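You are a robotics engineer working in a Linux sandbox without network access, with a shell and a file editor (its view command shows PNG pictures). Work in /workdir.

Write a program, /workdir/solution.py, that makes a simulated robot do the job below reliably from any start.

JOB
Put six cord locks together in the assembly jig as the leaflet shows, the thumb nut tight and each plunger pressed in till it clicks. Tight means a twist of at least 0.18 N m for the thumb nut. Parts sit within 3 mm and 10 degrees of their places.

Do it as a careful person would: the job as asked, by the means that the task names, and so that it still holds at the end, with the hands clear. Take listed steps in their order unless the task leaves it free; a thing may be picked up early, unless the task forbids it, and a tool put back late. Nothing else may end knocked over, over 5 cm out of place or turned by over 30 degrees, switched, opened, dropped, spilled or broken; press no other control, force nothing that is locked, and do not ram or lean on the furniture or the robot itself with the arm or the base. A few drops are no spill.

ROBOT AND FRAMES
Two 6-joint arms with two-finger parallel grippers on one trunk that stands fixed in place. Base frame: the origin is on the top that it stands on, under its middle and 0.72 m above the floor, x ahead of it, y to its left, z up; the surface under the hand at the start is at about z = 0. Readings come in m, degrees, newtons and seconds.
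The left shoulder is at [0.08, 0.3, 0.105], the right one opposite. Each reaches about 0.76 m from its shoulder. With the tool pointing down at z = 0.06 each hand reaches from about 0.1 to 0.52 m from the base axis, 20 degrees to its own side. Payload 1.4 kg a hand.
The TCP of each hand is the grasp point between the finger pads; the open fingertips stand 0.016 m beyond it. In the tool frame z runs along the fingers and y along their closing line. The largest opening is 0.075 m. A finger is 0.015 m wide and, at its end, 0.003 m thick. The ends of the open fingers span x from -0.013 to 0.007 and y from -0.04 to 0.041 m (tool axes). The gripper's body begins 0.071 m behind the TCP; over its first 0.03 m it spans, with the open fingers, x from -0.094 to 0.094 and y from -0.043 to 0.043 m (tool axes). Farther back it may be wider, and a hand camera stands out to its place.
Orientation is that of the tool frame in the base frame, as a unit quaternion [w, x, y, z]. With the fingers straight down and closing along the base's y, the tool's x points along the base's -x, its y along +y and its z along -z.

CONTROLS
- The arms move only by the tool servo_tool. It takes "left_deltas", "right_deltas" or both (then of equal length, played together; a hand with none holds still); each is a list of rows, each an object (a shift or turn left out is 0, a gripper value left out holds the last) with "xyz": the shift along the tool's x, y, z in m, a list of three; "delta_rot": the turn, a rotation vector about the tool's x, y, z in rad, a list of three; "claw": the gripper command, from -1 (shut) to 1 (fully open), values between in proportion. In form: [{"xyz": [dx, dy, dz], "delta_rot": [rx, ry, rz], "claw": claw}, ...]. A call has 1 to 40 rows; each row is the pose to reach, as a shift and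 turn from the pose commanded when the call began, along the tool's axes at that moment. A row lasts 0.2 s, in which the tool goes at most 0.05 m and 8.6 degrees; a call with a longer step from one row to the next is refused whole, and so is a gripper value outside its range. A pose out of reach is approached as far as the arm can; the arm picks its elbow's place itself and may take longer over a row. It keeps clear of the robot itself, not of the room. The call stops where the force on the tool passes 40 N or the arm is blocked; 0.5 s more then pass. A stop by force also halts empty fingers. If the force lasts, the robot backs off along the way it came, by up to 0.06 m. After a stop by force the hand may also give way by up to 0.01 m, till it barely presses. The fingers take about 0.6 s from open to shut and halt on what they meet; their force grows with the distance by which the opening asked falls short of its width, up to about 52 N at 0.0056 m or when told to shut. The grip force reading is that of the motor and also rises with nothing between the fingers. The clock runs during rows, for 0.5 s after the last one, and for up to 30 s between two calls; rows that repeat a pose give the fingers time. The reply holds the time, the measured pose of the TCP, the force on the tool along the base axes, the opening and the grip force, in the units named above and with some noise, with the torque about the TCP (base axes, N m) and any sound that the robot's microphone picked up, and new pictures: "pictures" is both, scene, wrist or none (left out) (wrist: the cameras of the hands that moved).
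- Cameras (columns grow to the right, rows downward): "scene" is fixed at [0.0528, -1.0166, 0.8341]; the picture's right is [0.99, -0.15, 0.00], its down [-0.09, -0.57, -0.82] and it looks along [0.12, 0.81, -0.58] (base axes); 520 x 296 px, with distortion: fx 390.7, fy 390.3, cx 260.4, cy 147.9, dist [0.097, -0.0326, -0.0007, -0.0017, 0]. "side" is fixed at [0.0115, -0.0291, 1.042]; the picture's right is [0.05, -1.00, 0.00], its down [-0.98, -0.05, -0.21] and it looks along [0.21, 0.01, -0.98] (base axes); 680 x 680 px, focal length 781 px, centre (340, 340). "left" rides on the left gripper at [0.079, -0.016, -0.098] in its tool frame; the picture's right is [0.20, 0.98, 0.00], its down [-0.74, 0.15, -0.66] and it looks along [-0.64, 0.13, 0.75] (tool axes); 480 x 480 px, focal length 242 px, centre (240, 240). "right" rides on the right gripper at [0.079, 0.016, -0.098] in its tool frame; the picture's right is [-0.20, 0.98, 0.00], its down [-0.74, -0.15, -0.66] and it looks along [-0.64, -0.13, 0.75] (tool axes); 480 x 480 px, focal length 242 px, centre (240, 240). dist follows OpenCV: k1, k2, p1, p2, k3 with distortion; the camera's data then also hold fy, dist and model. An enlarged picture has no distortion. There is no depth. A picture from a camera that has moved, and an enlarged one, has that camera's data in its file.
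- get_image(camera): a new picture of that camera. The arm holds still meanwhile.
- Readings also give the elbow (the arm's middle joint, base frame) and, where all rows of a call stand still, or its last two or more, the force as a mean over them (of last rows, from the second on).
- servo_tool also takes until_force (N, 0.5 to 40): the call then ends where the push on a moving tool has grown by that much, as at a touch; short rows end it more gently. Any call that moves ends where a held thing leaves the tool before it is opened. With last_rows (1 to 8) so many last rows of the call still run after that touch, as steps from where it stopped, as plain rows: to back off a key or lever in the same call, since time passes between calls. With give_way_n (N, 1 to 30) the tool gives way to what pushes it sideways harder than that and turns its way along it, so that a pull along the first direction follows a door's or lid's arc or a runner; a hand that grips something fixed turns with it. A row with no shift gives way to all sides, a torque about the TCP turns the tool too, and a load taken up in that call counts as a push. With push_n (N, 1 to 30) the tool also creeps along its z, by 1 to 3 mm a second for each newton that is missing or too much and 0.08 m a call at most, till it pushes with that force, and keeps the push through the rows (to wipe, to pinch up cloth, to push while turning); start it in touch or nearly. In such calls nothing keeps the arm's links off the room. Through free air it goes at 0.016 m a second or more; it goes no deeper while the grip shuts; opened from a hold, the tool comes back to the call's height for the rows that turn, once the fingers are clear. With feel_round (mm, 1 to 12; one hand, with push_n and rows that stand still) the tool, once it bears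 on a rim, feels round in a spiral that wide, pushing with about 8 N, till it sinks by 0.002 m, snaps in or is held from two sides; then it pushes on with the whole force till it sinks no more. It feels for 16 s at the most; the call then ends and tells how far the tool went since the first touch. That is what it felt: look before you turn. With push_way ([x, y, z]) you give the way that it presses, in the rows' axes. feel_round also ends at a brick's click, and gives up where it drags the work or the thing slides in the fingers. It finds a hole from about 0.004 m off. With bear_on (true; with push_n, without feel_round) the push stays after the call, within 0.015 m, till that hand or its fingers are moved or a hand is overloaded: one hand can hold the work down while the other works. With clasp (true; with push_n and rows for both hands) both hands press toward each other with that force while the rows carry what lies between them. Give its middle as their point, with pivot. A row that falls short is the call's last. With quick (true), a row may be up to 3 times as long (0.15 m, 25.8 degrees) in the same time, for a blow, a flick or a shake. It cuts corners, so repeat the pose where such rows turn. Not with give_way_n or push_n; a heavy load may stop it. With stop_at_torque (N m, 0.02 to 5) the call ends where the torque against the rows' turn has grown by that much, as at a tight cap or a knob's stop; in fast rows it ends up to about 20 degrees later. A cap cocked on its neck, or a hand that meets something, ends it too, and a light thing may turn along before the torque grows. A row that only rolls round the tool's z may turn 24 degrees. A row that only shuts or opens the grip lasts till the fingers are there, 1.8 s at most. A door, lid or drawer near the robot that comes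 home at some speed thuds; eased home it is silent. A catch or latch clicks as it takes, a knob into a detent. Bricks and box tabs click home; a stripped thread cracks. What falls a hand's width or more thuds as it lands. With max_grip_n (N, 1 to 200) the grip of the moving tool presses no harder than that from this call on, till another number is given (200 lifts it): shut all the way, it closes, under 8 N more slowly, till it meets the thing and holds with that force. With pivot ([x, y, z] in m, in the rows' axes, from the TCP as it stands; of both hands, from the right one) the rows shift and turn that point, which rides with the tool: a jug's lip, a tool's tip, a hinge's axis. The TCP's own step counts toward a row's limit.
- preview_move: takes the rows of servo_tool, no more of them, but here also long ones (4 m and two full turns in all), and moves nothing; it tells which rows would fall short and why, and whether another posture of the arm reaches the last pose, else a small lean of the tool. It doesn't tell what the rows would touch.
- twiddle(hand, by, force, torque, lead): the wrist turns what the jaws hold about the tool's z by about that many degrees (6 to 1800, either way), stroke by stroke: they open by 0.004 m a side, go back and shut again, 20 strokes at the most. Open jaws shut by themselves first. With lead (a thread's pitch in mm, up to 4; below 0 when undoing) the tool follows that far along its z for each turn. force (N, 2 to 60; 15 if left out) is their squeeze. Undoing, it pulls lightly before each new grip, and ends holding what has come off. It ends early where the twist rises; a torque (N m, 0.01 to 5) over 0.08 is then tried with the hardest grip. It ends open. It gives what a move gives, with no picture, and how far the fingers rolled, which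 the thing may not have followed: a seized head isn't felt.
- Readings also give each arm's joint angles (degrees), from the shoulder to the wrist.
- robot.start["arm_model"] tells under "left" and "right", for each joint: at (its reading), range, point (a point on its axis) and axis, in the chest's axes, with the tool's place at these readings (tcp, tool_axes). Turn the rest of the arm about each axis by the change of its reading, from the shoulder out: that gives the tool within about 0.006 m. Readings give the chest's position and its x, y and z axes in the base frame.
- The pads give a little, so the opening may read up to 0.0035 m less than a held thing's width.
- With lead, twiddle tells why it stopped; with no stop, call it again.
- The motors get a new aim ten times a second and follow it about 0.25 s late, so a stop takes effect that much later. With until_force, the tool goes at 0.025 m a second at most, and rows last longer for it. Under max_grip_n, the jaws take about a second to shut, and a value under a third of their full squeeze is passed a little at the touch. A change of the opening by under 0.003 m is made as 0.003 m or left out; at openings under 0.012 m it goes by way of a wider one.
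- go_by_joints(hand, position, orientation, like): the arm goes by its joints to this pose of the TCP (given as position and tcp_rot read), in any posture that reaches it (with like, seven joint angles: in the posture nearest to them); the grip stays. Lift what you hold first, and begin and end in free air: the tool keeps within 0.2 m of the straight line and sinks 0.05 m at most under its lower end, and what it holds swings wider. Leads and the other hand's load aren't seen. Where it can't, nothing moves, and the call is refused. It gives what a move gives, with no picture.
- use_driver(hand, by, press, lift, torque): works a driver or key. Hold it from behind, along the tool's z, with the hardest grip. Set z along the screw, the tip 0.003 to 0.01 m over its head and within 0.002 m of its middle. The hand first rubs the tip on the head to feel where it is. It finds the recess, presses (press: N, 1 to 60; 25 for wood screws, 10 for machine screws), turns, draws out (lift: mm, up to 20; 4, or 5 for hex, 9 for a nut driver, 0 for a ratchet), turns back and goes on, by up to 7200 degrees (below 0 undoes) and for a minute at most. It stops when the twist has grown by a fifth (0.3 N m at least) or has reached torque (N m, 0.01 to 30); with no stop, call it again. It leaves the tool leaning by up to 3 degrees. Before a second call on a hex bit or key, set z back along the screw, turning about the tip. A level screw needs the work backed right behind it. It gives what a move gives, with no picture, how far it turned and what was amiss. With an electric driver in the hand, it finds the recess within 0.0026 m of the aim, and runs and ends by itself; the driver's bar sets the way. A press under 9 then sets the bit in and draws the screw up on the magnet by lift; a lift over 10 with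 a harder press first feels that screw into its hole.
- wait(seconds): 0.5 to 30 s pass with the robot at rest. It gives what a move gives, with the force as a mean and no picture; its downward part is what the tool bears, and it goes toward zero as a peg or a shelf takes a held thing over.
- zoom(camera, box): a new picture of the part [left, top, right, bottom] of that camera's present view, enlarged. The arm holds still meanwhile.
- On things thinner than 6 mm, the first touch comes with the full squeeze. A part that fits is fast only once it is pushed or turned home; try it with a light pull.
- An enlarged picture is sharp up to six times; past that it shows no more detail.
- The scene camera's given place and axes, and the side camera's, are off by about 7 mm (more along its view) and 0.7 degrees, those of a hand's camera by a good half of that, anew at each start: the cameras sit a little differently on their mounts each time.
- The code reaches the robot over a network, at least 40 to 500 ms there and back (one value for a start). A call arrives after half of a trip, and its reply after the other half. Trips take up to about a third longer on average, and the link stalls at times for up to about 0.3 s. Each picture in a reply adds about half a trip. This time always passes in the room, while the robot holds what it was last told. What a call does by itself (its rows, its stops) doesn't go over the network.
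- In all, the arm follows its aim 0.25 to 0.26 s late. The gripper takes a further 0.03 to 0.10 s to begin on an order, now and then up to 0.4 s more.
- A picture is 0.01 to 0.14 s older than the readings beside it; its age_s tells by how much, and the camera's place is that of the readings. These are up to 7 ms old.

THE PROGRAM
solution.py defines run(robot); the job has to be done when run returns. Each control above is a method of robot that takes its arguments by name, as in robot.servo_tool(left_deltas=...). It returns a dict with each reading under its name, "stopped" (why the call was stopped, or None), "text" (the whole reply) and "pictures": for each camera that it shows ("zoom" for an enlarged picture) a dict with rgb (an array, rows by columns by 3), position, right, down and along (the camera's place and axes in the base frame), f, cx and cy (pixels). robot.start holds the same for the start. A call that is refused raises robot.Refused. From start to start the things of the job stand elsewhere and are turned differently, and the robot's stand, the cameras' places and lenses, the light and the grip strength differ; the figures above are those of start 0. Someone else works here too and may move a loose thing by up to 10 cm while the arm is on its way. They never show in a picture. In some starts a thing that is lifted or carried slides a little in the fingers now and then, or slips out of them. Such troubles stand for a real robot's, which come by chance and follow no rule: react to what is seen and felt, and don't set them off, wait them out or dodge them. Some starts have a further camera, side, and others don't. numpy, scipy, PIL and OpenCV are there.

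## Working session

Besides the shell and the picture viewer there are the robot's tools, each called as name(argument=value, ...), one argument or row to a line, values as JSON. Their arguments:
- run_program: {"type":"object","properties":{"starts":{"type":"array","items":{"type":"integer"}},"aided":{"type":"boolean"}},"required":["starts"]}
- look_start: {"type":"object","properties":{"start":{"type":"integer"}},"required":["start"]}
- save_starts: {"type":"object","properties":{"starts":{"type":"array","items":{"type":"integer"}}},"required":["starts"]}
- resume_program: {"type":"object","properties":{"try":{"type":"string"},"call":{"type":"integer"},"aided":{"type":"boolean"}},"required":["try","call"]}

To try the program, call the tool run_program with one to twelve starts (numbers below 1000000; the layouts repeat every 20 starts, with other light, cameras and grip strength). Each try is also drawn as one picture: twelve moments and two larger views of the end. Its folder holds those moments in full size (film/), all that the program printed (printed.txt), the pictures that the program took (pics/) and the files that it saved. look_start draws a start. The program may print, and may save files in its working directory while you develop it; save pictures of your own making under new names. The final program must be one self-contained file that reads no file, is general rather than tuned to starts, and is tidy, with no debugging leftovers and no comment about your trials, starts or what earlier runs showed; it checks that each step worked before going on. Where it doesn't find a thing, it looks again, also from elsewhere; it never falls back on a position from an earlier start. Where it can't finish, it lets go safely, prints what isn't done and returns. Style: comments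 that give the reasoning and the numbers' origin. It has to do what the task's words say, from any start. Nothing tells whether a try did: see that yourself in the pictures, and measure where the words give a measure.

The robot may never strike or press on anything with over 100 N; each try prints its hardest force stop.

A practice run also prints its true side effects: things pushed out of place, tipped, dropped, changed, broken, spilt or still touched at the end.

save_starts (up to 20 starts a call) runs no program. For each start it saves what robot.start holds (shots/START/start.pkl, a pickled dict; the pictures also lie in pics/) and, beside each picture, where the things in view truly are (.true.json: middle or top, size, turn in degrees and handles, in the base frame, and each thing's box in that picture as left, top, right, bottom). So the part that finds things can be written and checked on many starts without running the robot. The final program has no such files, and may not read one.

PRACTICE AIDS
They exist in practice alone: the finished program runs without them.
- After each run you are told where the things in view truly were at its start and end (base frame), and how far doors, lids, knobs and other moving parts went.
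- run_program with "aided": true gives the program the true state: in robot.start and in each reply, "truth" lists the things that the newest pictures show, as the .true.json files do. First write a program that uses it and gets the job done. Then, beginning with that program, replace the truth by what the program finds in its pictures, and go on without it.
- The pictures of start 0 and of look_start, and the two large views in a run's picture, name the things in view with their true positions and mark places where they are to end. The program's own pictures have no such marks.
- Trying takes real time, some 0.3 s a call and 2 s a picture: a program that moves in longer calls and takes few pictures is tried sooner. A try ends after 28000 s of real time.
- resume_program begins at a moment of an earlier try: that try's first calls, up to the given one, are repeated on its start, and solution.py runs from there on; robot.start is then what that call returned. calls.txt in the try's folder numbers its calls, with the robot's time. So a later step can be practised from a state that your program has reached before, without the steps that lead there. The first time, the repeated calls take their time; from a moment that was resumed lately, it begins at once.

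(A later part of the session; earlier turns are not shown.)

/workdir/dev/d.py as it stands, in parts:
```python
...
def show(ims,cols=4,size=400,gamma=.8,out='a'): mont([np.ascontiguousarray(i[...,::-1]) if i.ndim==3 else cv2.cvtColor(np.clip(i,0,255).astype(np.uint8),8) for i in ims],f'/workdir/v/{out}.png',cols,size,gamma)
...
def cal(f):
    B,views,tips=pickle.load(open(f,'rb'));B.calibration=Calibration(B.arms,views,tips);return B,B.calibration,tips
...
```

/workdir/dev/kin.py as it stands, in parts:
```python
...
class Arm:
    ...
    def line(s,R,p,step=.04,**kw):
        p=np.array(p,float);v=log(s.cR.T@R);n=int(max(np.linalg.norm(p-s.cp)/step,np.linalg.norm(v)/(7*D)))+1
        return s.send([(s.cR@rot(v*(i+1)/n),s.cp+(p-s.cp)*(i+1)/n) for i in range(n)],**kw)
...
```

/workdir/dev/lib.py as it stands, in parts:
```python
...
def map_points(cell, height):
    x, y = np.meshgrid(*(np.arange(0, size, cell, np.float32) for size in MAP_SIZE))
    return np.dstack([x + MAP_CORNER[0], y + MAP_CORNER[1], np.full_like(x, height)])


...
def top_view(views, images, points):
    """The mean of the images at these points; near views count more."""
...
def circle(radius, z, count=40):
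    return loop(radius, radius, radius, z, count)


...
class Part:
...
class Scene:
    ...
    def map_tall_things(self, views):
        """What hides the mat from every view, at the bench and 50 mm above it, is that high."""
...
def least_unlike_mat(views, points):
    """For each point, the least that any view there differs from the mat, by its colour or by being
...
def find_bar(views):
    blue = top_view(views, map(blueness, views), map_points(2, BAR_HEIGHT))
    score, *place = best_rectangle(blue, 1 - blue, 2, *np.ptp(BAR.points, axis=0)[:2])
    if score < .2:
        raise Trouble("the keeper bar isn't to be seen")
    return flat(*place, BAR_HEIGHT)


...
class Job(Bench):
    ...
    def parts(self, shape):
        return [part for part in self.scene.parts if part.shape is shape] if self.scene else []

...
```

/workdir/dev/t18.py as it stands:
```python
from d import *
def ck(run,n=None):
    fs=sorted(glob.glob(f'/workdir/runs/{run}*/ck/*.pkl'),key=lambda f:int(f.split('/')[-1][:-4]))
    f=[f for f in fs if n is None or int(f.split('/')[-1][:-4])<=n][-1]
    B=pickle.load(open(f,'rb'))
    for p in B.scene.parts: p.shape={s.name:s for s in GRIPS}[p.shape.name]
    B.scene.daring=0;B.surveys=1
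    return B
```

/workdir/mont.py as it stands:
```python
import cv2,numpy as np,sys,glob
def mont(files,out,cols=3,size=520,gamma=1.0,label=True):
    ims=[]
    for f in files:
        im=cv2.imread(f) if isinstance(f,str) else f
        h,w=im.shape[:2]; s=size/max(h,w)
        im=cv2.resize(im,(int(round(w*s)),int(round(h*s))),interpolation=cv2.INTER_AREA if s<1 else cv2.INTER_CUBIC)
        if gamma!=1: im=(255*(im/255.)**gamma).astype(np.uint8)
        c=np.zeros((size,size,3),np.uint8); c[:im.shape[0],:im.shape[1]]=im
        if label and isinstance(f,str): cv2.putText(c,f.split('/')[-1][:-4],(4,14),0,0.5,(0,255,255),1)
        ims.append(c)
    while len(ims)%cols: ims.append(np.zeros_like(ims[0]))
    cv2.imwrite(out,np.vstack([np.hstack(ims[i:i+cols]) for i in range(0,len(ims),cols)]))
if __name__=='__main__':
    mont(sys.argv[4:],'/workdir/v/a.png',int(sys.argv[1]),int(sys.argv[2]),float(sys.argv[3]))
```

```bash
cd /workdir && cat src/h_parts.py
```

```text
# ---------------------------------------------------------------------------------------------
# Telling parts apart in a close-up, and finding how they lie
# ---------------------------------------------------------------------------------------------

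SHRINK = 3      # silhouettes are compared at a third of the picture's size
UNSEEN = (.4, 0, 0)     # cues that count neither for a part nor against it
COIL = np.vstack([circle(*ring, 100) for ring in zip(*grid([2.8, 3.1, 3.35], np.linspace(-4.7, 4.7, 36)))])


def orientations(yaw_step, yaw_range, *rests):
    yaws = turn(Z, np.arange(0, yaw_range, yaw_step) * DEG)
    return [yaw @ turn(Y, tilt * DEG) @ turn(Z, spin * DEG) for tilt, spin in rests for yaw in yaws]


# The ways in which each part can lie, as tilt and spin about its own axis. A ball stops anywhere.
WAYS_TO_LIE = {
    BALL: orientations(15, 180, (0, 0), (180, 0))
    + orientations(24, 360, *itertools.product((60, 90, 120, 150), (0, 45, 90, 135))),
    PLUNGER: orientations(12, 360, (84, 0), (79, 90)) + orientations(20, 180, (0, 0), (180, 0)),
    SPRING: orientations(1, 1, (0, 0)) + orientations(6, 180, (90, 0)),
    NUT: orientations(1, 1, (0, 0), (180, 0)) + orientations(15, 360, (50, 0), (90, 0))}


def shrunk(image):
    return cv2.resize(image.astype(np.float32), None, fx=1 / SHRINK, fy=1 / SHRINK,
                      interpolation=cv2.INTER_AREA)


def cues(view, shape, point):
    """What the silhouettes are compared with. The first layer is near 1 where the picture looks like
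    this kind of part. For a spring the others give the way the wire runs, else the dark holes."""
    red, blue, light = view.tints(1.5)
    body, clear = ramp(red - blue, .5, .7), view.open_part(.3) > 0
    if shape is SPRING:     # steel takes on any colour, but its wire makes a fine pattern
        scale = view.scale(point)
        sharp = view.tints(.12 * scale)[2]
        fine = sharp - smooth(sharp, .3 * scale)
        grey = ramp(smooth(red - blue / 3, .3 * scale), .02, .08)
        over_bar = ramp(smooth(blueness(view), 2 * scale), .05, .2) * ramp(smooth(light, .3 * scale), -1, -.6)
        body = (ramp(smooth(np.minimum(abs(fine), .06), .22 * scale), .015, .03) * (1 - body)
                * np.maximum(grey, over_bar))
        down, right = np.gradient(fine)
        grain = (right + 1j * down) ** 2
        strength = body / (smooth(abs(grain), .25 * scale) + 1e-9)
        layers = [body] + [strength * smooth(part, .25 * scale) for part in (grain.real, grain.imag)]
    else:
        if shape is not NUT:
            body = ramp(blue - np.maximum(red, 0) / 2, .08, .18) * ramp(blue - red, .85, .7)
            body = np.maximum(body, ramp(light, -1.3, -1.8))
        usual = np.percentile(np.r_[light[(body > .5) & clear], -1], 60)
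        gaps = cv2.morphologyEx(body, cv2.MORPH_CLOSE, np.ones((int(7 * view.scale(point)) | 1,) * 2)) - body
        layers = [body, np.maximum(ramp(light - usual, -.4, -.9), gaps), 0 * body]
    return shrunk(np.where(clear[..., None], np.dstack(layers), UNSEEN))


def stencil(view, shape, place):
    """The weights that score the cues for a part in this pose, and the corner of their box."""
    outlines = [pixels for _, pixels in shape.outlines(view, place)]
    width = int(1.5 * view.scale(origin(place)) / SHRINK + .5)
    corner = np.floor(np.vstack(outlines).min(0) / SHRINK) - width
    size = (np.ceil(np.vstack(outlines).max(0) / SHRINK) + width + 1 - corner).astype(int)[::-1]

    def filled(polygons):
        layer = np.zeros(size * SHRINK, np.uint8)
        for polygon in polygons:
            cv2.fillConvexPoly(layer, (polygon - corner * SHRINK).round().astype(np.int32), 1)
        return shrunk(layer)

    body = filled(outlines)
    band = cv2.dilate(body, disc(width)) - body
    if shape is SPRING:
        wire = carry(place, COIL)
        order = np.argsort(-length(wire - origin(view.camera)))     # near turns hide far ones
        normals = view.normals(wire, np.cross(place[:3, 2], wire - origin(place))) @ [1, 1j]
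        columns, rows = ((view.pixels(wire) + .5) / SHRINK - corner).astype(int)[order].T
        grain = np.zeros(size, complex)
        grain[rows, columns] = normals[order] ** 2
        weights = np.dstack([abs(grain), grain.real, grain.imag]) * [.4, .7, .7] / abs(grain).sum()
    else:
        holes = filled([view.pixels(carry(place, rim)) for rim in shape.open_mouths(view, place, .05)])
        weights = np.dstack([body - holes, 2 * holes - body * (shape is BALL), 0 * body]) / body.sum()
    weights[..., 0] -= band / band.sum() * (.4 if shape is SPRING else .7)
    return weights.astype(np.float32), corner


def along_sight(view, shape, place, expected, doubt):
    """A picture tells no depth. This puts a part on its line of sight where its middle is nearest
    to the expected one; the doubt about that is so many times greater sideways than in height."""
    middle = carry(place, shape.middle)[0]
    sight = unit(middle - origin(view.camera))
    weighted = sight * [1, 1, doubt ** 2]
    return shift(sight * (weighted @ (expected - middle)) / (weighted @ sight)) @ place


def match(view, shape, places, reach, doubt, ranked=True):
    """Slides each pose's silhouette over the picture, by so many mm at most.
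    Returns (score, pose), best first; a good match scores about 0.8."""
    point, found = carry(places[0], shape.middle)[0], []
    layers, steps = cues(view, shape, point), int(reach * view.scale(point) / SHRINK)
    for place in places:
        weights, corner = stencil(view, shape, place)
        window = cv2.warpAffine(layers, np.c_[np.eye(2), steps - corner],
                                np.add(weights.shape[1::-1], 2 * steps), borderValue=UNSEEN)
        _, score, _, at = cv2.minMaxLoc(cv2.matchTemplate(window, weights, cv2.TM_CCORR))
        middle = carry(place, shape.middle)[0]
        slide = view.camera[:3, :2] @ np.subtract(at, steps) * SHRINK / view.scale(middle)
        found.append((score, along_sight(view, shape, shift(slide) @ place, middle, doubt)))
        if ranked and found[0][0] < .15:   # nothing of the kind is there, however it lies
            break
    return sorted(found, key=lambda entry: -entry[0] * ranked)


def refine(view, shape, place, spread, doubt, axes=np.eye(3)):
    """Moves a pose till the part's edges lie on the picture's. The spread tells how far it may
    turn about the axes (degrees). Returns the share of edges that fit, and the pose."""
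    middle = carry(place, shape.middle)[0]
    pivot, scale = pose(axes, middle), view.scale(middle)
    local, sight = inverse(pivot) @ place, unit(middle - origin(view.camera))
    weighted = sight * [1, 1, doubt ** 2]
    sideways = np.eye(3) - np.outer(sight, weighted) / (weighted @ sight) * (shape is not BAR)

    def changed(six):
        return shift(sideways @ six[3:]) @ pivot @ nudge(six * [1, 1, 1, 0, 0, 0]) @ local

    red, blue, light = view.tints(1)
    tints = np.dstack([red, blue, light])
    outside = np.hypot(red, blue - .4) + light / 2      # rises from navy to all that lies around
    if shape is NUT:
        outside = blue - red
    elif shape is BAR:
        outside = (view.rgb[..., 0].astype(np.float32) - view.rgb[..., 2]) / 200
    clear, change = view.open_part(.8), np.zeros(6)
    for reach in np.geomspace(max(1.2 * scale, 8), max(.3 * scale, 2), 5):
        points, normals, outer = shape.edges(view, place)
        pixels = view.pixels(carry(place, points))
        offsets, rise = steepest_rise(outside, pixels, normals, reach)
        offsets += .15 * scale * (shape is not BAR)     # a round part's rim mirrors what is behind it
        if not outer.all():
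            face = np.median(sample(tints, pixels + .8 * scale * normals)[~outer], 0)
            # The nut's bore mirrors any colour; in a ball only what is darker than its face is a hole.
            unlike = length(tints - face) if shape is NUT else np.maximum(face[2] - light, -.1)
            inner = steepest_rise(np.exp(-unlike), pixels, normals, reach)
            offsets, rise = np.where(outer, (offsets, rise), inner)
        seen, shown = pixels + offsets[:, None] * normals, sample(clear, pixels) == 1
        good = shown & (rise > .02)

        def misfits(six):
            pixels = view.pixels(carry(changed(six), points))
            return ((pixels - seen) * normals).sum(1)[good] / (reach / 3)

        change = solve(misfits, change, np.zeros(6), np.r_[np.multiply(spread, DEG), 5, 5, 5])
        place = changed(change)
    return (abs(misfits(change)) < 2).sum() / max(shown.sum(), 30), place


def laid_down(shape, turns, point, floor):
    """The part in these orientations with its middle over the point, resting on that floor."""
    lowest = (turns[:, 2, :3] @ shape.points.T).min(1)
    return shift(np.c_[point[:2] - carry(turns, shape.middle)[:, 0, :2], floor - lowest]) @ turns


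def refine_any_spin(view, shape, place, *limits):
    """A plunger's head hides most of its stem, so its spin is tried all round."""
    spins = np.arange(-80, 90, 20) if shape is PLUNGER else np.zeros(1)
    fits = [refine(view, shape, start, *limits) for start in place @ turn(Z, spins * DEG)]
    return fits[np.argmax([share for share, _ in fits] - abs(spins) ** .3 / 50)]


def settled(view, shape, place, doubt):
    """Refines the pose of a part that rests on something level."""
    if shape is SPRING:     # it has no clean outline
        return .7, place
    if shape is BALL:
        share, place = refine(view, shape, place, [10, 10, 20], doubt)
        up = max((place[:3, 2], place[:3, 1], -place[:3, 1]), key=lambda axis: axis[2])
        if up[2] < np.cos(10 * DEG):
            return share, place
        # It stands on its foot or lies on a flat.
        place = turn(unit(np.cross(up, Z)), np.arccos(min(up[2], 1)), origin(place)) @ place
    fit = refine_any_spin if abs(place[2, 2]) > .9 else refine
    return fit(view, shape, place, [.01, .01, .01 if shape is NUT else 20], doubt)


def recognise(view, point, floor, shapes, reach, credible):
    """The shape and pose of the part that lies near a point, and the share of its edges that fit."""
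    found = [(score, shape, place) for shape in shapes for score, place
             in match(view, shape, laid_down(shape, np.array(WAYS_TO_LIE[shape]), point, floor), reach, 30)
             if score > .6 and credible(view, shape, place)]        # other things score 0.5 at most
    found.sort(key=lambda entry: -entry[0])
    best, best_score = (None, None, 0), 0
    for score, shape, place in found[:12]:
        if score > found[0][0] - .05:
            share, place = settled(view, shape, place, 30)
            if score + share / 2 > best_score:
                best, best_score = (shape, place, share), score + share / 2
    return best


def crossing(views, points):
    """Where the lines of sight to these points come closest; if in doubt, near the points."""
    sights = unit(points - np.array([origin(view.camera) for view in views]))
    weights = 1.02 * np.eye(3) - sights[:, :, None] * sights[:, None]
    return np.linalg.solve(weights.sum(0), np.einsum('nij,nj->i', weights, points))


def rolled_ball(views, point):
    """The pose of a ball that lies anyhow. One view may show just a sliver of a hole, so thousands
    of orientations are tried on views from all sides: first by the holes, then by the outline too."""
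    turns, scores = pose(Rotation.random(20000, random_state=0).as_matrix()), 0
    middles = np.array([origin(match(view, GLOBE, [shift(point)], 8, 1)[0][1]) for view in views])
    for view, middle in zip(views, middles):
        dark, places = cues(view, BALL, middle)[..., 1], shift(middle) @ turns
        for rim, weight in zip(BALL.mouths, (2, 1, 1)):
            centre = rim.mean(0)
            facing = turns[:, :3, :3] @ unit(centre) @ unit(origin(view.camera) - middle)
            within, around = (sample(dark, view.pixels(carry(places, centre + (rim[::3] - centre) * size))
                                     / SHRINK).mean(1) for size in (.6, 1.4))
            scores += weight * np.maximum(facing, 0) * (within - around - .3)
    turns = turns[np.argsort(-scores)[:200]]
    for _ in range(2):
        fits = [match(view, BALL, shift(crossing(views, middles)) @ turns, 4, 1, ranked=False) for view in views]
        best = np.argsort(-np.sum([[score for score, _ in fit] for fit in fits], 0))[:40]
        turns, middles = turns[best], np.array([origin(fit[best[0]][1]) for fit in fits])
    return shift(crossing(views, middles)) @ turns[0]


def coil_contrast(view, ball):
    """How clearly the top turn of a spring shows as a bright ring deep in a ball's socket."""
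    x, y = grid(np.arange(-2.4, 2.5, .2), np.arange(-1.2, 1.3, .2))
    rings = np.c_[x, y, 0 * x][:, None] + np.array([circle(radius, 2) for radius in (3.15, 1.2, 3.9)])[:, None]
    sight = carry(inverse(ball), origin(view.camera))[0]
    shown = (abs(rings[2] + (COLLAR - 2) * sight / sight[2])[..., :2] < SOCKET).all(-1)
    light = view.tints(.12 * view.scale(origin(ball)))[2]
    wire, inside, outside = sample(light, view.pixels(carry(ball, rings)))
    contrast = np.clip(wire - np.maximum(np.median(inside, 1)[:, None], outside), -.5, .5)
    return ((contrast * shown).sum(1) / np.maximum(shown.sum(1), 20)).max()


def head_height(view, plunger):
    """How high a plunger's lower end stands, by how much of the blue bar its head hides, and how
    clearly the head's rim shows."""
    heights = np.arange(18, 33, .25)
    places = shift(np.outer(heights - plunger[2, 3], Z)) @ plunger
    inside, outside = (sample(blueness(view), view.pixels(carry(places, circle(radius, 19.6)))) for radius in (5.7, 7))
    contrast = gaussian_filter1d((outside - inside).mean(1), 2)
    return heights[contrast.argmax()], contrast.max()
```

```bash
cd /workdir && W=150 ./lg 044_start228 1040 1228 "line" | grep -v " lag" | head -60;  ./lg 044_start228 1216 1226; echo; W=150 ./lg 044_start228 1304 1521 "lag\|line" | tail -50; ls runs/044_start228/ck | sort -n | tail -2;  W=170 ./lg 044_start228 1 330 "lag\|line\|track\|hold\|down\| at \|measure" | grep plunger
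```

```text
1047 inspect [240.3 251.11 12.84] 0.00 ('plunger', ([238.1 , 252.64, 10.6 ]), (0.0), np.float64(0.91))
1047 move plunger [238.1 252.64 10.6 ] 3.89 left True [-0. 0. 1.]
1052 track 0.88 0.95 [-0.22 0.57 0.03]
1055 track 0.89 0.95 [-0.01 0.2 0.01]
1060 track 0.89 0.96 [0.45 -0.31 -0.01]
1060 down [-0.99 -0. 0.33]
1067 hold 11.50 0.97 [0.3 0.14 0.02] [1.4 1.22 0.02]
1080 at [0.28 -0.75 0.13] 0.70
1085 head 21.00 0.26
1087 inspect [277.32 53.47 34.13] 30.00 ('plunger', ([278.75, 56.17, 40.6 ]), (179.0), np.float64(0.25))
1087 TROUBLE the plunger hasn't stayed as it was put
1087 move plunger [278.75 56.17 40.6 ] 49.87 left False [0. -0. -1.]
1088 move plunger [278.75 56.17 40.6 ] 50.25 left False [0. -0. -1.]
1093 track 0.51 0.30 [-7.02 3.27 -3.96]
1158 TROUBLE the plunger isn't where it was
1158 move plunger [457.53 -5.56 6.05] 33.18 right False [-0.99 0. 0.1 ]
1162 track 0.83 0.90 [0.14 0.04 0.02]
1167 track 0.78 0.78 [0.39 -1.21 0.04]
1167 down [-0.2 1.09 -0.42]
1172 hold 11.50 0.96 [-2.28 -0.25 0.39] [-4.89 -0.9 -0.61]
1180 inspect [169.51 -59.86 6.98] 0.00 ('plunger', ([169.44, -61.44, 6.05]), (83.0), np.float64(0.67))
1180 move plunger [169.44 -61.44 6.05] 22.99 right False [-0.99 0. 0.1 ]
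1183 track 0.89 0.65 [1.51 -0.63 0.01]
1185 track 0.89 0.67 [-0.19 0.38 0. ]
1187 track 0.89 0.66 [-0.06 0.04 0. ]
1190 track 0.83 0.64 [-0.08 -0.28 -0.01]
1190 down [-0.07 -0.32 0.03]
1195 hold 11.50 0.75 [0.8 -0.18 -0.15] [2.76 0.23 2.48]
1204 inspect [169.17 29.45 11.2 ] 0.00 ('plunger', ([168.61, 26.57, 10.6 ]), (0.0), np.float64(0.85))
1204 move plunger [168.61 26.57 10.6 ] 3.46 left True [-0. 0. 1.]
1207 track 0.72 0.96 [0.22 0.14 -0.01]
1209 track 0.72 0.96 [0.8 -0.23 0.03]
1212 track 0.76 0.98 [0.64 0.16 -0. ]
1212 down [-0.13 -0.31 0.43]
1216 hold 11.50 0.96 [-0.01 0.19 -0. ] [0.35 0.04 0.9 ]
1226 head 20.25 0.15
1228 inspect [169.96 26.57 13. ] 0.00 ('plunger', ([178.47, 14.45, 5.84]), (79.0), np.float64(0.81))
1228 TROUBLE something is in the way of the left hand
1228 move plunger [178.47 14.45 5.84] 29.69 right False [0. 0.98 0.19]
1216 hold 11.50 0.96 [-0.01 0.19 -0. ] [0.35 0.04 0.9 ]
1218 lag [-0.08 -4.43 -5.67]
1219 lag [-0.93 -1.07 0.17]
1221 lag [0.39 -0.31 -0.42]
1223 lag [0.19 -0.81 0.63]
1226 head 20.25 0.15

1304 head 21.50 0.54
1286.pkl
1304.pkl
64 inspect [246. -178. 0.] 0.00 ('plunger', ([247.88, -174.84, 6.05]), (84.0), np.float64(0.73))
67 inspect [202. -85. 0.] 0.00 ('plunger', ([202.01, -87.97, 6.05]), (83.0), np.float64(0.78))
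89 inspect [448. -63. 0.] 0.00 ('plunger', ([444.87, -66.85, 6.05]), (83.0), np.float64(0.64))
91 inspect [462. -5. 0.] 0.00 ('plunger', ([457.53, -5.56, 6.05]), (84.0), np.float64(0.7))
108 inspect [311. 193. 0.] 0.00 ('plunger', ([309.81, 191.79, 6.05]), (84.0), np.float64(0.81))
123 inspect [196. 32. 0.] 0.00 ('plunger', ([192.78, 29.01, 6.05]), (84.0), np.float64(0.83))
```

```bash
cd /workdir && W=150 ./lg 044_start234 1150 1280 "line\|lag" | head -60; cd dev; python3 - <<'E'
from d import *
ims=[]
for r,ns in (('044_start228',(1067,1085,1087,1093,1226,1286)),('044_start234',range(1195,1280))):
    for n in ns:
        for f in glob.glob(f'/workdir/runs/{r}/v/{n:04d}_*.jpg'):
            if r[-1]=='8' or 'head' in f or n<1215: ims.append(cv2.imread(f)[...,::-1])
show(ims,4,420,.7)
E
```

```text
1207 TROUBLE the plunger hasn't stayed as it was put
1207 move plunger [208.5 -143.69 6.05] 29.46 left False [-0.99 0. 0.1 ]
1212 track 0.43 0.12 [-0.78 6.42 -0.74]
1214 track 0.47 0.17 [-5.93 2.38 1.11]
1216 track 0.47 0.17 [-6.7 2.66 1.31]
1219 track 0.24 0.10 [-14.7 -1.08 7.88]
1219 down [0.45 -0.06 0.6 ]
1225 hold 11.40 0.82 [-2.31 -0.47 -1.71] [-0.33 2.21 -1.69]
1238 inspect [137.45 98.76 17.24] 0.00 ('plunger', ([138.3 , 103.46, 10.6 ]), (0.0), np.float64(0.76))
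1238 move plunger [138.3 103.46 10.6 ] 2.94 left True [0. -0. 1.]
1242 track 0.73 0.98 [-0.26 -1.08 0.06]
1245 track 0.69 0.98 [-0.46 -0.4 0.03]
1248 track 0.69 0.97 [0.48 0.41 -0.03]
1255 track 0.76 0.94 [0.31 -0.18 0.01]
1255 down [-0.43 0.37 0.71]
1261 hold 11.40 0.96 [-0.09 0.4 -0.01] [0.67 1.07 0.37]
1275 head 18.00 0.15
1277 inspect [137.17 101.88 11.77] 0.00 ('plunger', ([136.26, 100.8 , 10.6 ]), (0.0), np.float64(0.87))
1277 TROUBLE something is in the way of the left hand
1277 move plunger [136.26 100.8 10.6 ] 2.93 left True [-0. 0. 1.]
```

View /workdir/v/a.png

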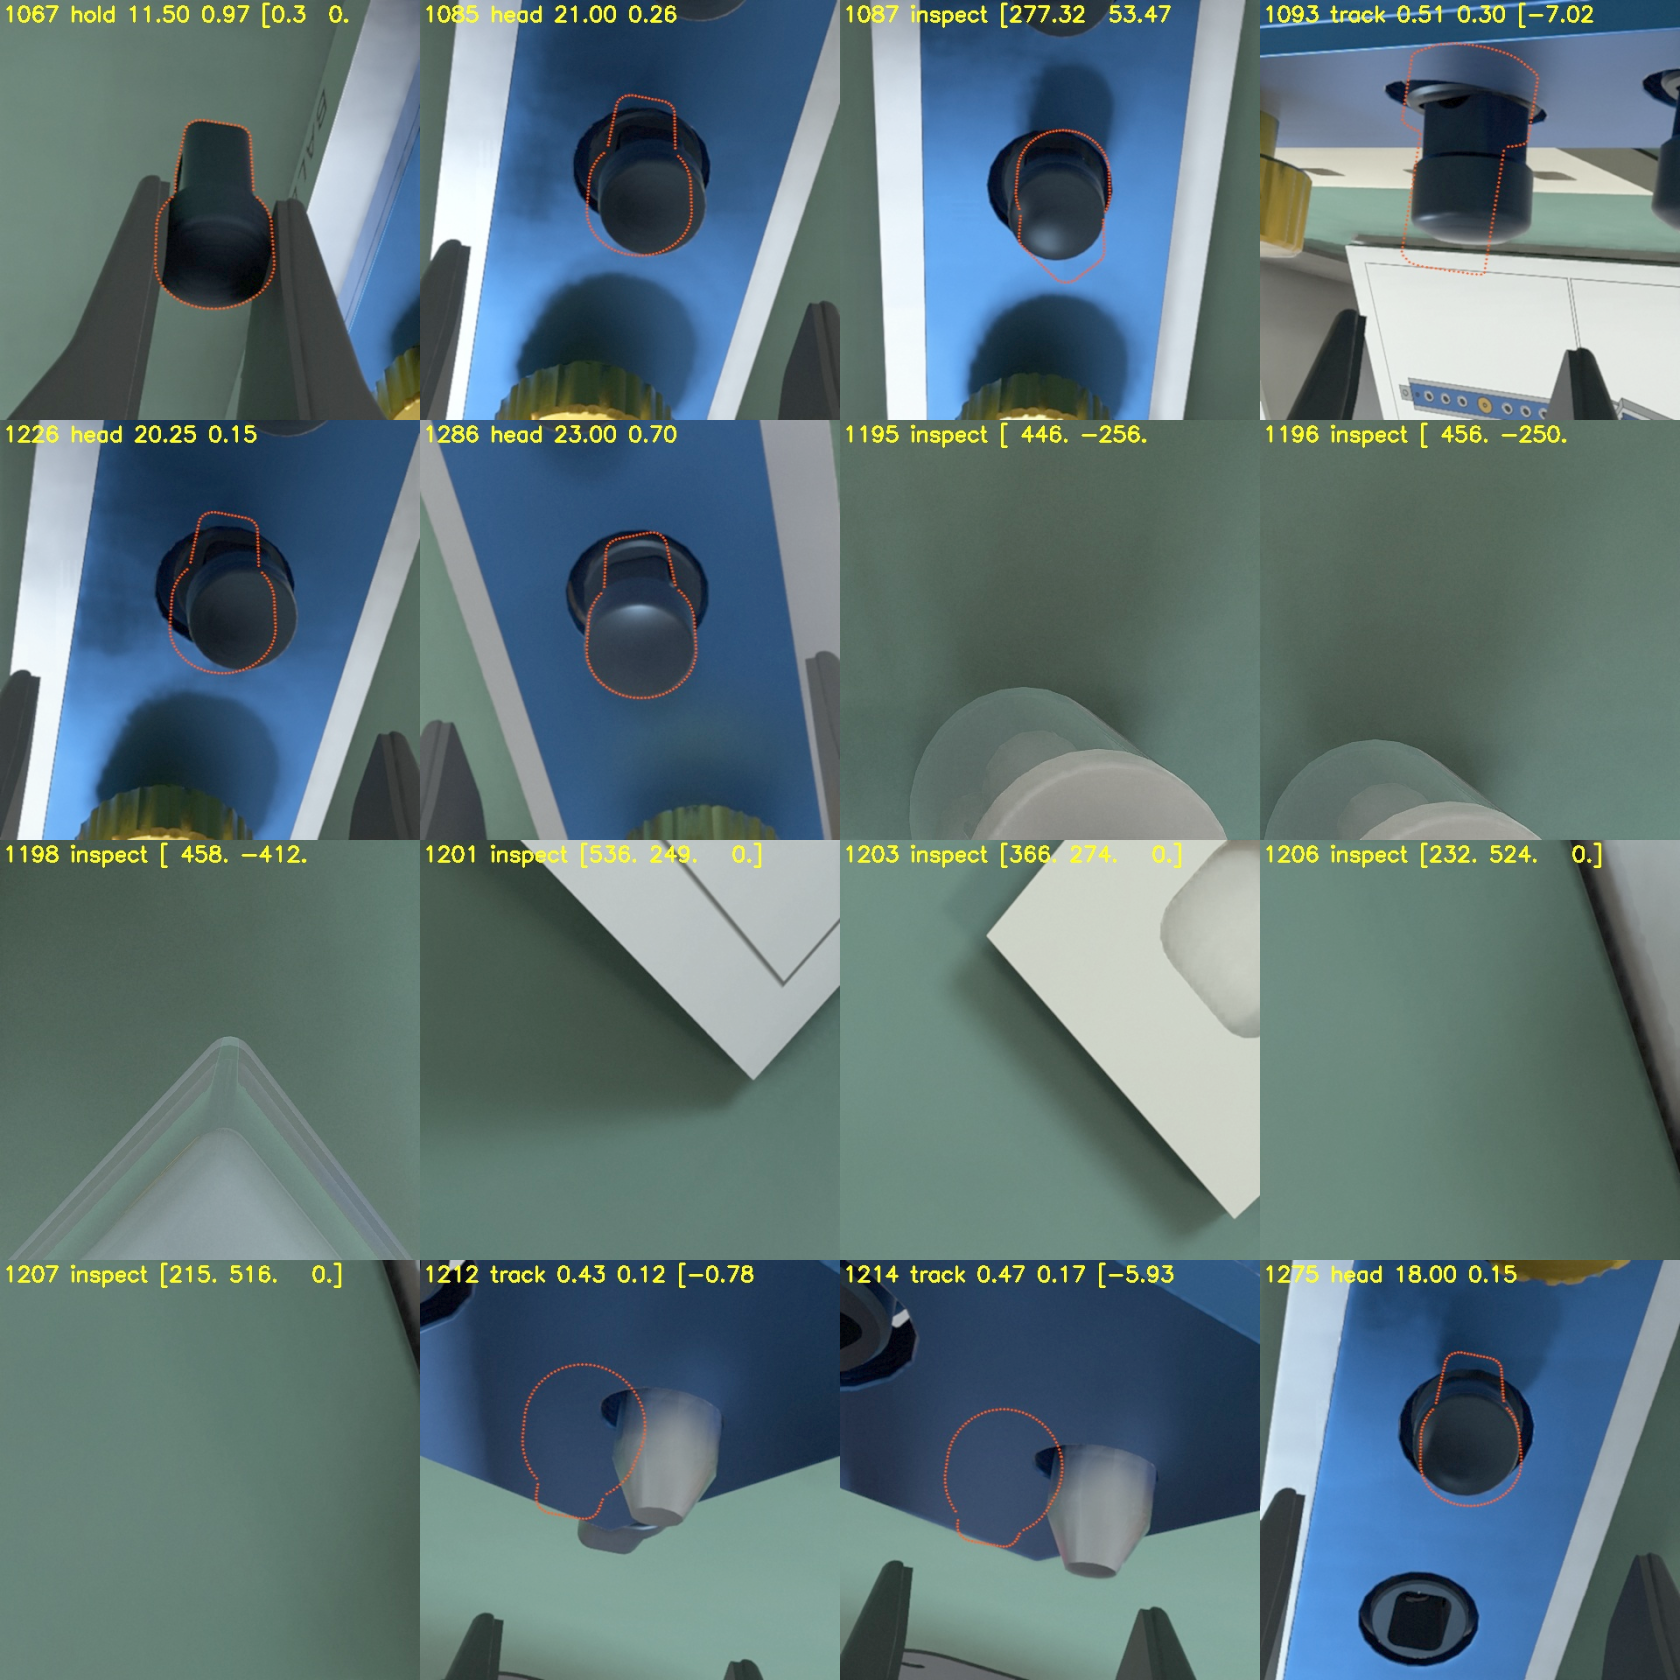

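```bash
cd /workdir && W=150 ./lg 044_start226 62 400 | cut -c1-120; grep -c "None$" runs/044_start226/log.txt; grep "None$" runs/044_start226/log.txt | awk '{gsub(/\[/,"");printf "%s:%d,%d ",$1,$3,$4}'; echo; W=120 ./lg 044_start227 62 1001 | grep "inspect.*spring";  grep "None$" runs/044_start227/log.txt | awk '{gsub(/\[/,"");printf "%s:%d,%d ",$1,$3,$4}'
```

```text
62 fixtures 0 [0.18 0.13 0.42]
62 sides 0.08 [410 150 36 313 128 85 28 93 449 83 89 289]
65 inspect [244. -133. 0.] 0.00 ('plunger', ([241.15, -130.78, 6.05]), (84.0), np.float64(0.77))
67 inspect [194. -112. 0.] 0.00 ('plunger', ([193.93, -115.53, 6.05]), (84.0), np.float64(0.87))
69 inspect [154. -109. 0.] 0.00 ('plunger', ([156.94, -106.16, 6.05]), (84.0), np.float64(0.84))
70 inspect [142. -46. 0.] 0.00 ('thumb nut', ([142.32, -45.91, 8. ]), (0.0), np.float64(0.6))
74 inspect [507. -147. 0.] 0.00 ('spring', ([507.31, -146.9 , 5. ]), (0.0), 0.7)
100 rolled [460.99 242.49 10.66] 1.76 None
100 inspect [459. 249. 0.] 0.00 ('ball', ([460.99, 242.5 , 10.86]), (1.0), np.float64(0.65))
118 rolled [447.23 284.7 10.88] 2.78 None
118 inspect [443. 288. 0.] 0.00 ('ball', ([447.24, 284.7 , 11.09]), (2.0), np.float64(0.62))
152 inspect [415. 368. 0.] 0.00 ('ball', ([414.43, 366.73, 10.2 ]), (0.0), np.float64(0.91))
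180 inspect [349. 436. 0.] 0.00 ('ball', ([348.69, 435.14, 10.2 ]), (0.0), np.float64(0.83))
214 inspect [189. 296. 0.] 0.00 ('ball', ([189.45, 294.35, 10.2 ]), (0.0), np.float64(0.96))
243 inspect [297. 142. 0.] 0.00 ('plunger', ([296.11, 133.86, 6.05]), (84.0), np.float64(0.59))
252 inspect [223. 168. 0.] 0.00 ('plunger', ([224.13, 168.38, 6.05]), (84.0), np.float64(0.66))
253 inspect [230. 160. 0.] 0.00 ('plunger', ([224.05, 167.68, 5.83]), (79.0), np.float64(0.44))
255 inspect [165. 160. 0.] 0.00 ('plunger', ([163.97, 154.13, 6.05]), (84.0), np.float64(0.88))
196
72:422,-130 78:471,139 79:470,171 81:470,183 82:469,202 83:472,213 85:437,227 100:460,242 103:457,259 118:447,284 121:440,267 123:405,299 124:419,293 125:429,287 126:428,275 127:390,286 128:404,285 129:418,282 130:387,270 131:385,260 132:399,268 133:395,277 134:381,280 135:394,310 136:392,298 137:382,294 138:391,329 139:390,319 140:414,316 141:404,313 142:409,326 143:399,324 144:410,344 145:402,334 146:429,314 147:434,303 148:443,310 149:420,305 150:420,324 153:430,368 154:444,364 155:454,382 156:455,394 157:445,390 158:431,385 160:419,383 161:403,391 163:408,382 164:397,401 165:407,402 166:433,403 168:466,407 169:477,410 170:475,395 171:470,383 172:471,361 174:381,406 175:369,413 176:370,403 177:360,418 178:376,421 182:332,443 184:341,449 185:360,456 186:354,479 187:381,474 188:395,482 190:409,482 191:425,475 192:381,485 193:418,522 195:303,448 196:282,385 197:260,388 199:246,366 200:255,369 201:228,374 202:212,371 205:199,373 206:199,344 207:190,333 208:180,329 209:180,340 210:169,326 211:169,307 217:187,311 220:205,294 221:143,328 222:155,330 223:154,344 226:152,354 227:142,342 230:152,316 231:141,318 234:280,268 236:321,262 237:292,210 238:292,223 240:292,163 241:292,179 242:292,195 244:292,151 246:339,106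 248:399,135 250:406,193 258:192,36 259:185,1 262:323,376 264:350,165 266:350,201 268:351,237 270:351,273 272:351,309 274:352,345 277:259,-29 280:261,270 283:448,-316 285:442,-159 287:532,-183 289:452,-504 291:457,-492 293:437,-507 295:426,-509 299:472,123 300:471,153 302:421,182 303:415,171 304:424,167 305:404,150 307:414,133 308:413,144 309:412,160 311:354,138 313:381,215 314:382,238 315:381,248 316:401,243 317:400,233 318:413,242 319:417,255 321:411,271 322:398,254 324:431,241 325:444,239 326:452,231 327:461,220 329:453,208 330:446,218 331:436,215 332:421,230 333:411,232 335:444,253 336:472,271 337:460,271 338:468,284 340:453,301 341:461,293 343:464,316 345:487,321 347:494,312 349:502,295 351:503,285 352:513,275 354:479,258 356:469,255 358:481,246 360:490,212 362:500,215 364:484,223 365:482,203 366:493,202 368:470,343 369:467,331 370:480,331 371:480,345 372:456,351 373:443,350 374:437,338 375:448,335 377:455,322 378:425,343 380:395,355 381:391,343 382:394,370 383:385,386 385:375,383 386:383,373 387:395,381 388:380,395 389:356,396 390:346,389 392:342,400 393:338,410 394:350,410 395:359,406 396:369,391 
68 inspect [130. -77. 0.] 0.00 ('spring', ([129.27, -76.12, 5. ]), (0.0), 0.7)
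72 inspect [312. -121. 0.] 0.00 ('spring', ([313.69, -121.72, 5. ]), (0.0), 0.7)
77 inspect [496. -132. 0.] 0.00 ('spring', ([496.48, -132.21, 5. ]), (0.0), 0.7)
87 inspect [324. 81. 0.] 0.00 ('spring', ([322.37, 81.59, 5. ]), (0.0), 0.7)
93 inspect [200. 96. 0.] 0.00 ('spring', ([199.85, 95.05, 5. ]), (0.0), 0.7)
86:298,59 90:288,160 92:253,161 101:366,264 105:357,58 107:358,94 109:359,130 111:360,166 113:361,202 115:362,238 117:262,-134 119:270,165 122:304,-267 124:536,-290 126:453,-483 128:453,-498 130:453,-510 134:537,226 136:354,264 171:357,58 173:358,94 175:359,130 177:360,166 179:361,202 181:362,238 183:262,-134 185:270,165 187:361,-5 788:254,161 789:288,161 791:355,264 792:366,264 799:19,-221 800:20,-209 811:18,-353 812:18,-369 813:18,-385 814:20,-395 819:357,58 821:358,94 823:359,130 825:360,166 827:361,202 829:362,238 831:262,-134 833:270,165 835:561,231 837:548,228 839:538,226 840:576,231 841:568,239 843:590,236 847:590,250 848:581,240 849:615,235 850:603,238 852:598,228 854:587,226 856:626,241 857:629,251 858:617,254 860:623,229 864:99,386 869:362,-5 872:608,-214 874:597,-213 877:629,-243 880:614,-246 882:623,-251 884:600,-250 886:589,-251 888:577,-285 890:566,-279 892:580,-272 894:546,-285 896:557,-289 897:555,-279 899:568,-290 902:629,-226 905:446,-426 907:452,-484 909:452,-499 911:453,-511 914:30,-400 915:50,-400 916:70,-400 919:90,-400 920:30,-380 921:50,-380 922:70,-380 923:90,-380 924:30,-360 925:50,-360 926:70,-360 927:90,-360 928:30,-340 929:50,-340 930:70,-340 931:50,-320 937:90,-320 962:70,-300 963:90,-300 964:50,-280 965:70,-280 966:90,-280 976:50,-260 977:70,-260 978:90,-260 983:30,-240 984:50,-240 985:70,-240 987:90,-240 990:30,-220 991:50,-220 992:70,-220 995:90,-220 999:330,-220 1000:350,-220 1001:370,-220 part,:0,0 
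```

```bash
cd /workdir/dev && cat > t43.py <<'E'
from t18 import *
def scene_of(f):
    B,C,tips=cal(f);C.fit();views=C.views
    S=Scene(C.fixtures);S.parts.append(Part(BAR,find_bar(views)));S.map_tall_things(views);B.scene=S
    return B,S,views
if __name__=='__main__':
  lib.note=lambda *a,**k:None
  out=[]
  for run in sys.argv[1:]:
    B,S,views=scene_of(f'/workdir/runs/{run}/s.pkl')
    P=map_points(1,0)
    im=np.dstack([top_view(views,[v.rgb[...,k] for v in views],P) for k in range(3)]).clip(0,255).astype(np.uint8)
    u=least_unlike_mat(views,P+4*Z)
    im2=cv2.cvtColor((u*1500).clip(0,255).astype(np.uint8),8)
    for I in im,im2:
      for F,c in ((S.walls,(255,0,0)),(S.tubes,(0,0,255))):
        m=cv2.resize((F<0).astype(np.uint8),None,fx=2,fy=2,interpolation=0)
        cv2.drawContours(I,cv2.findContours(m,1,1)[0],-1,c,1)
      cv2.line(I,(0,int(S.side_wall+560)),(660,int(S.side_wall+560)),(255,0,255))
    for l in open(f'/workdir/runs/{run}/log.txt'):
        if ' inspect ' in l and l[0].isdigit():
            x,y=map(float,l.split('[')[1].split()[:2]);cv2.circle(im2,(int(x+30),int(y+560)),9,(255,160,0) if l.strip().endswith('None') else (0,255,0),1)
    out+=[im,im2] if len(sys.argv)==2 else [im2]
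  cv2.imwrite('/workdir/v/a.png',np.hstack(out)[...,::-1])
E
python3 t43.py 044_start226 044_start227
```

```text
(no output)
```

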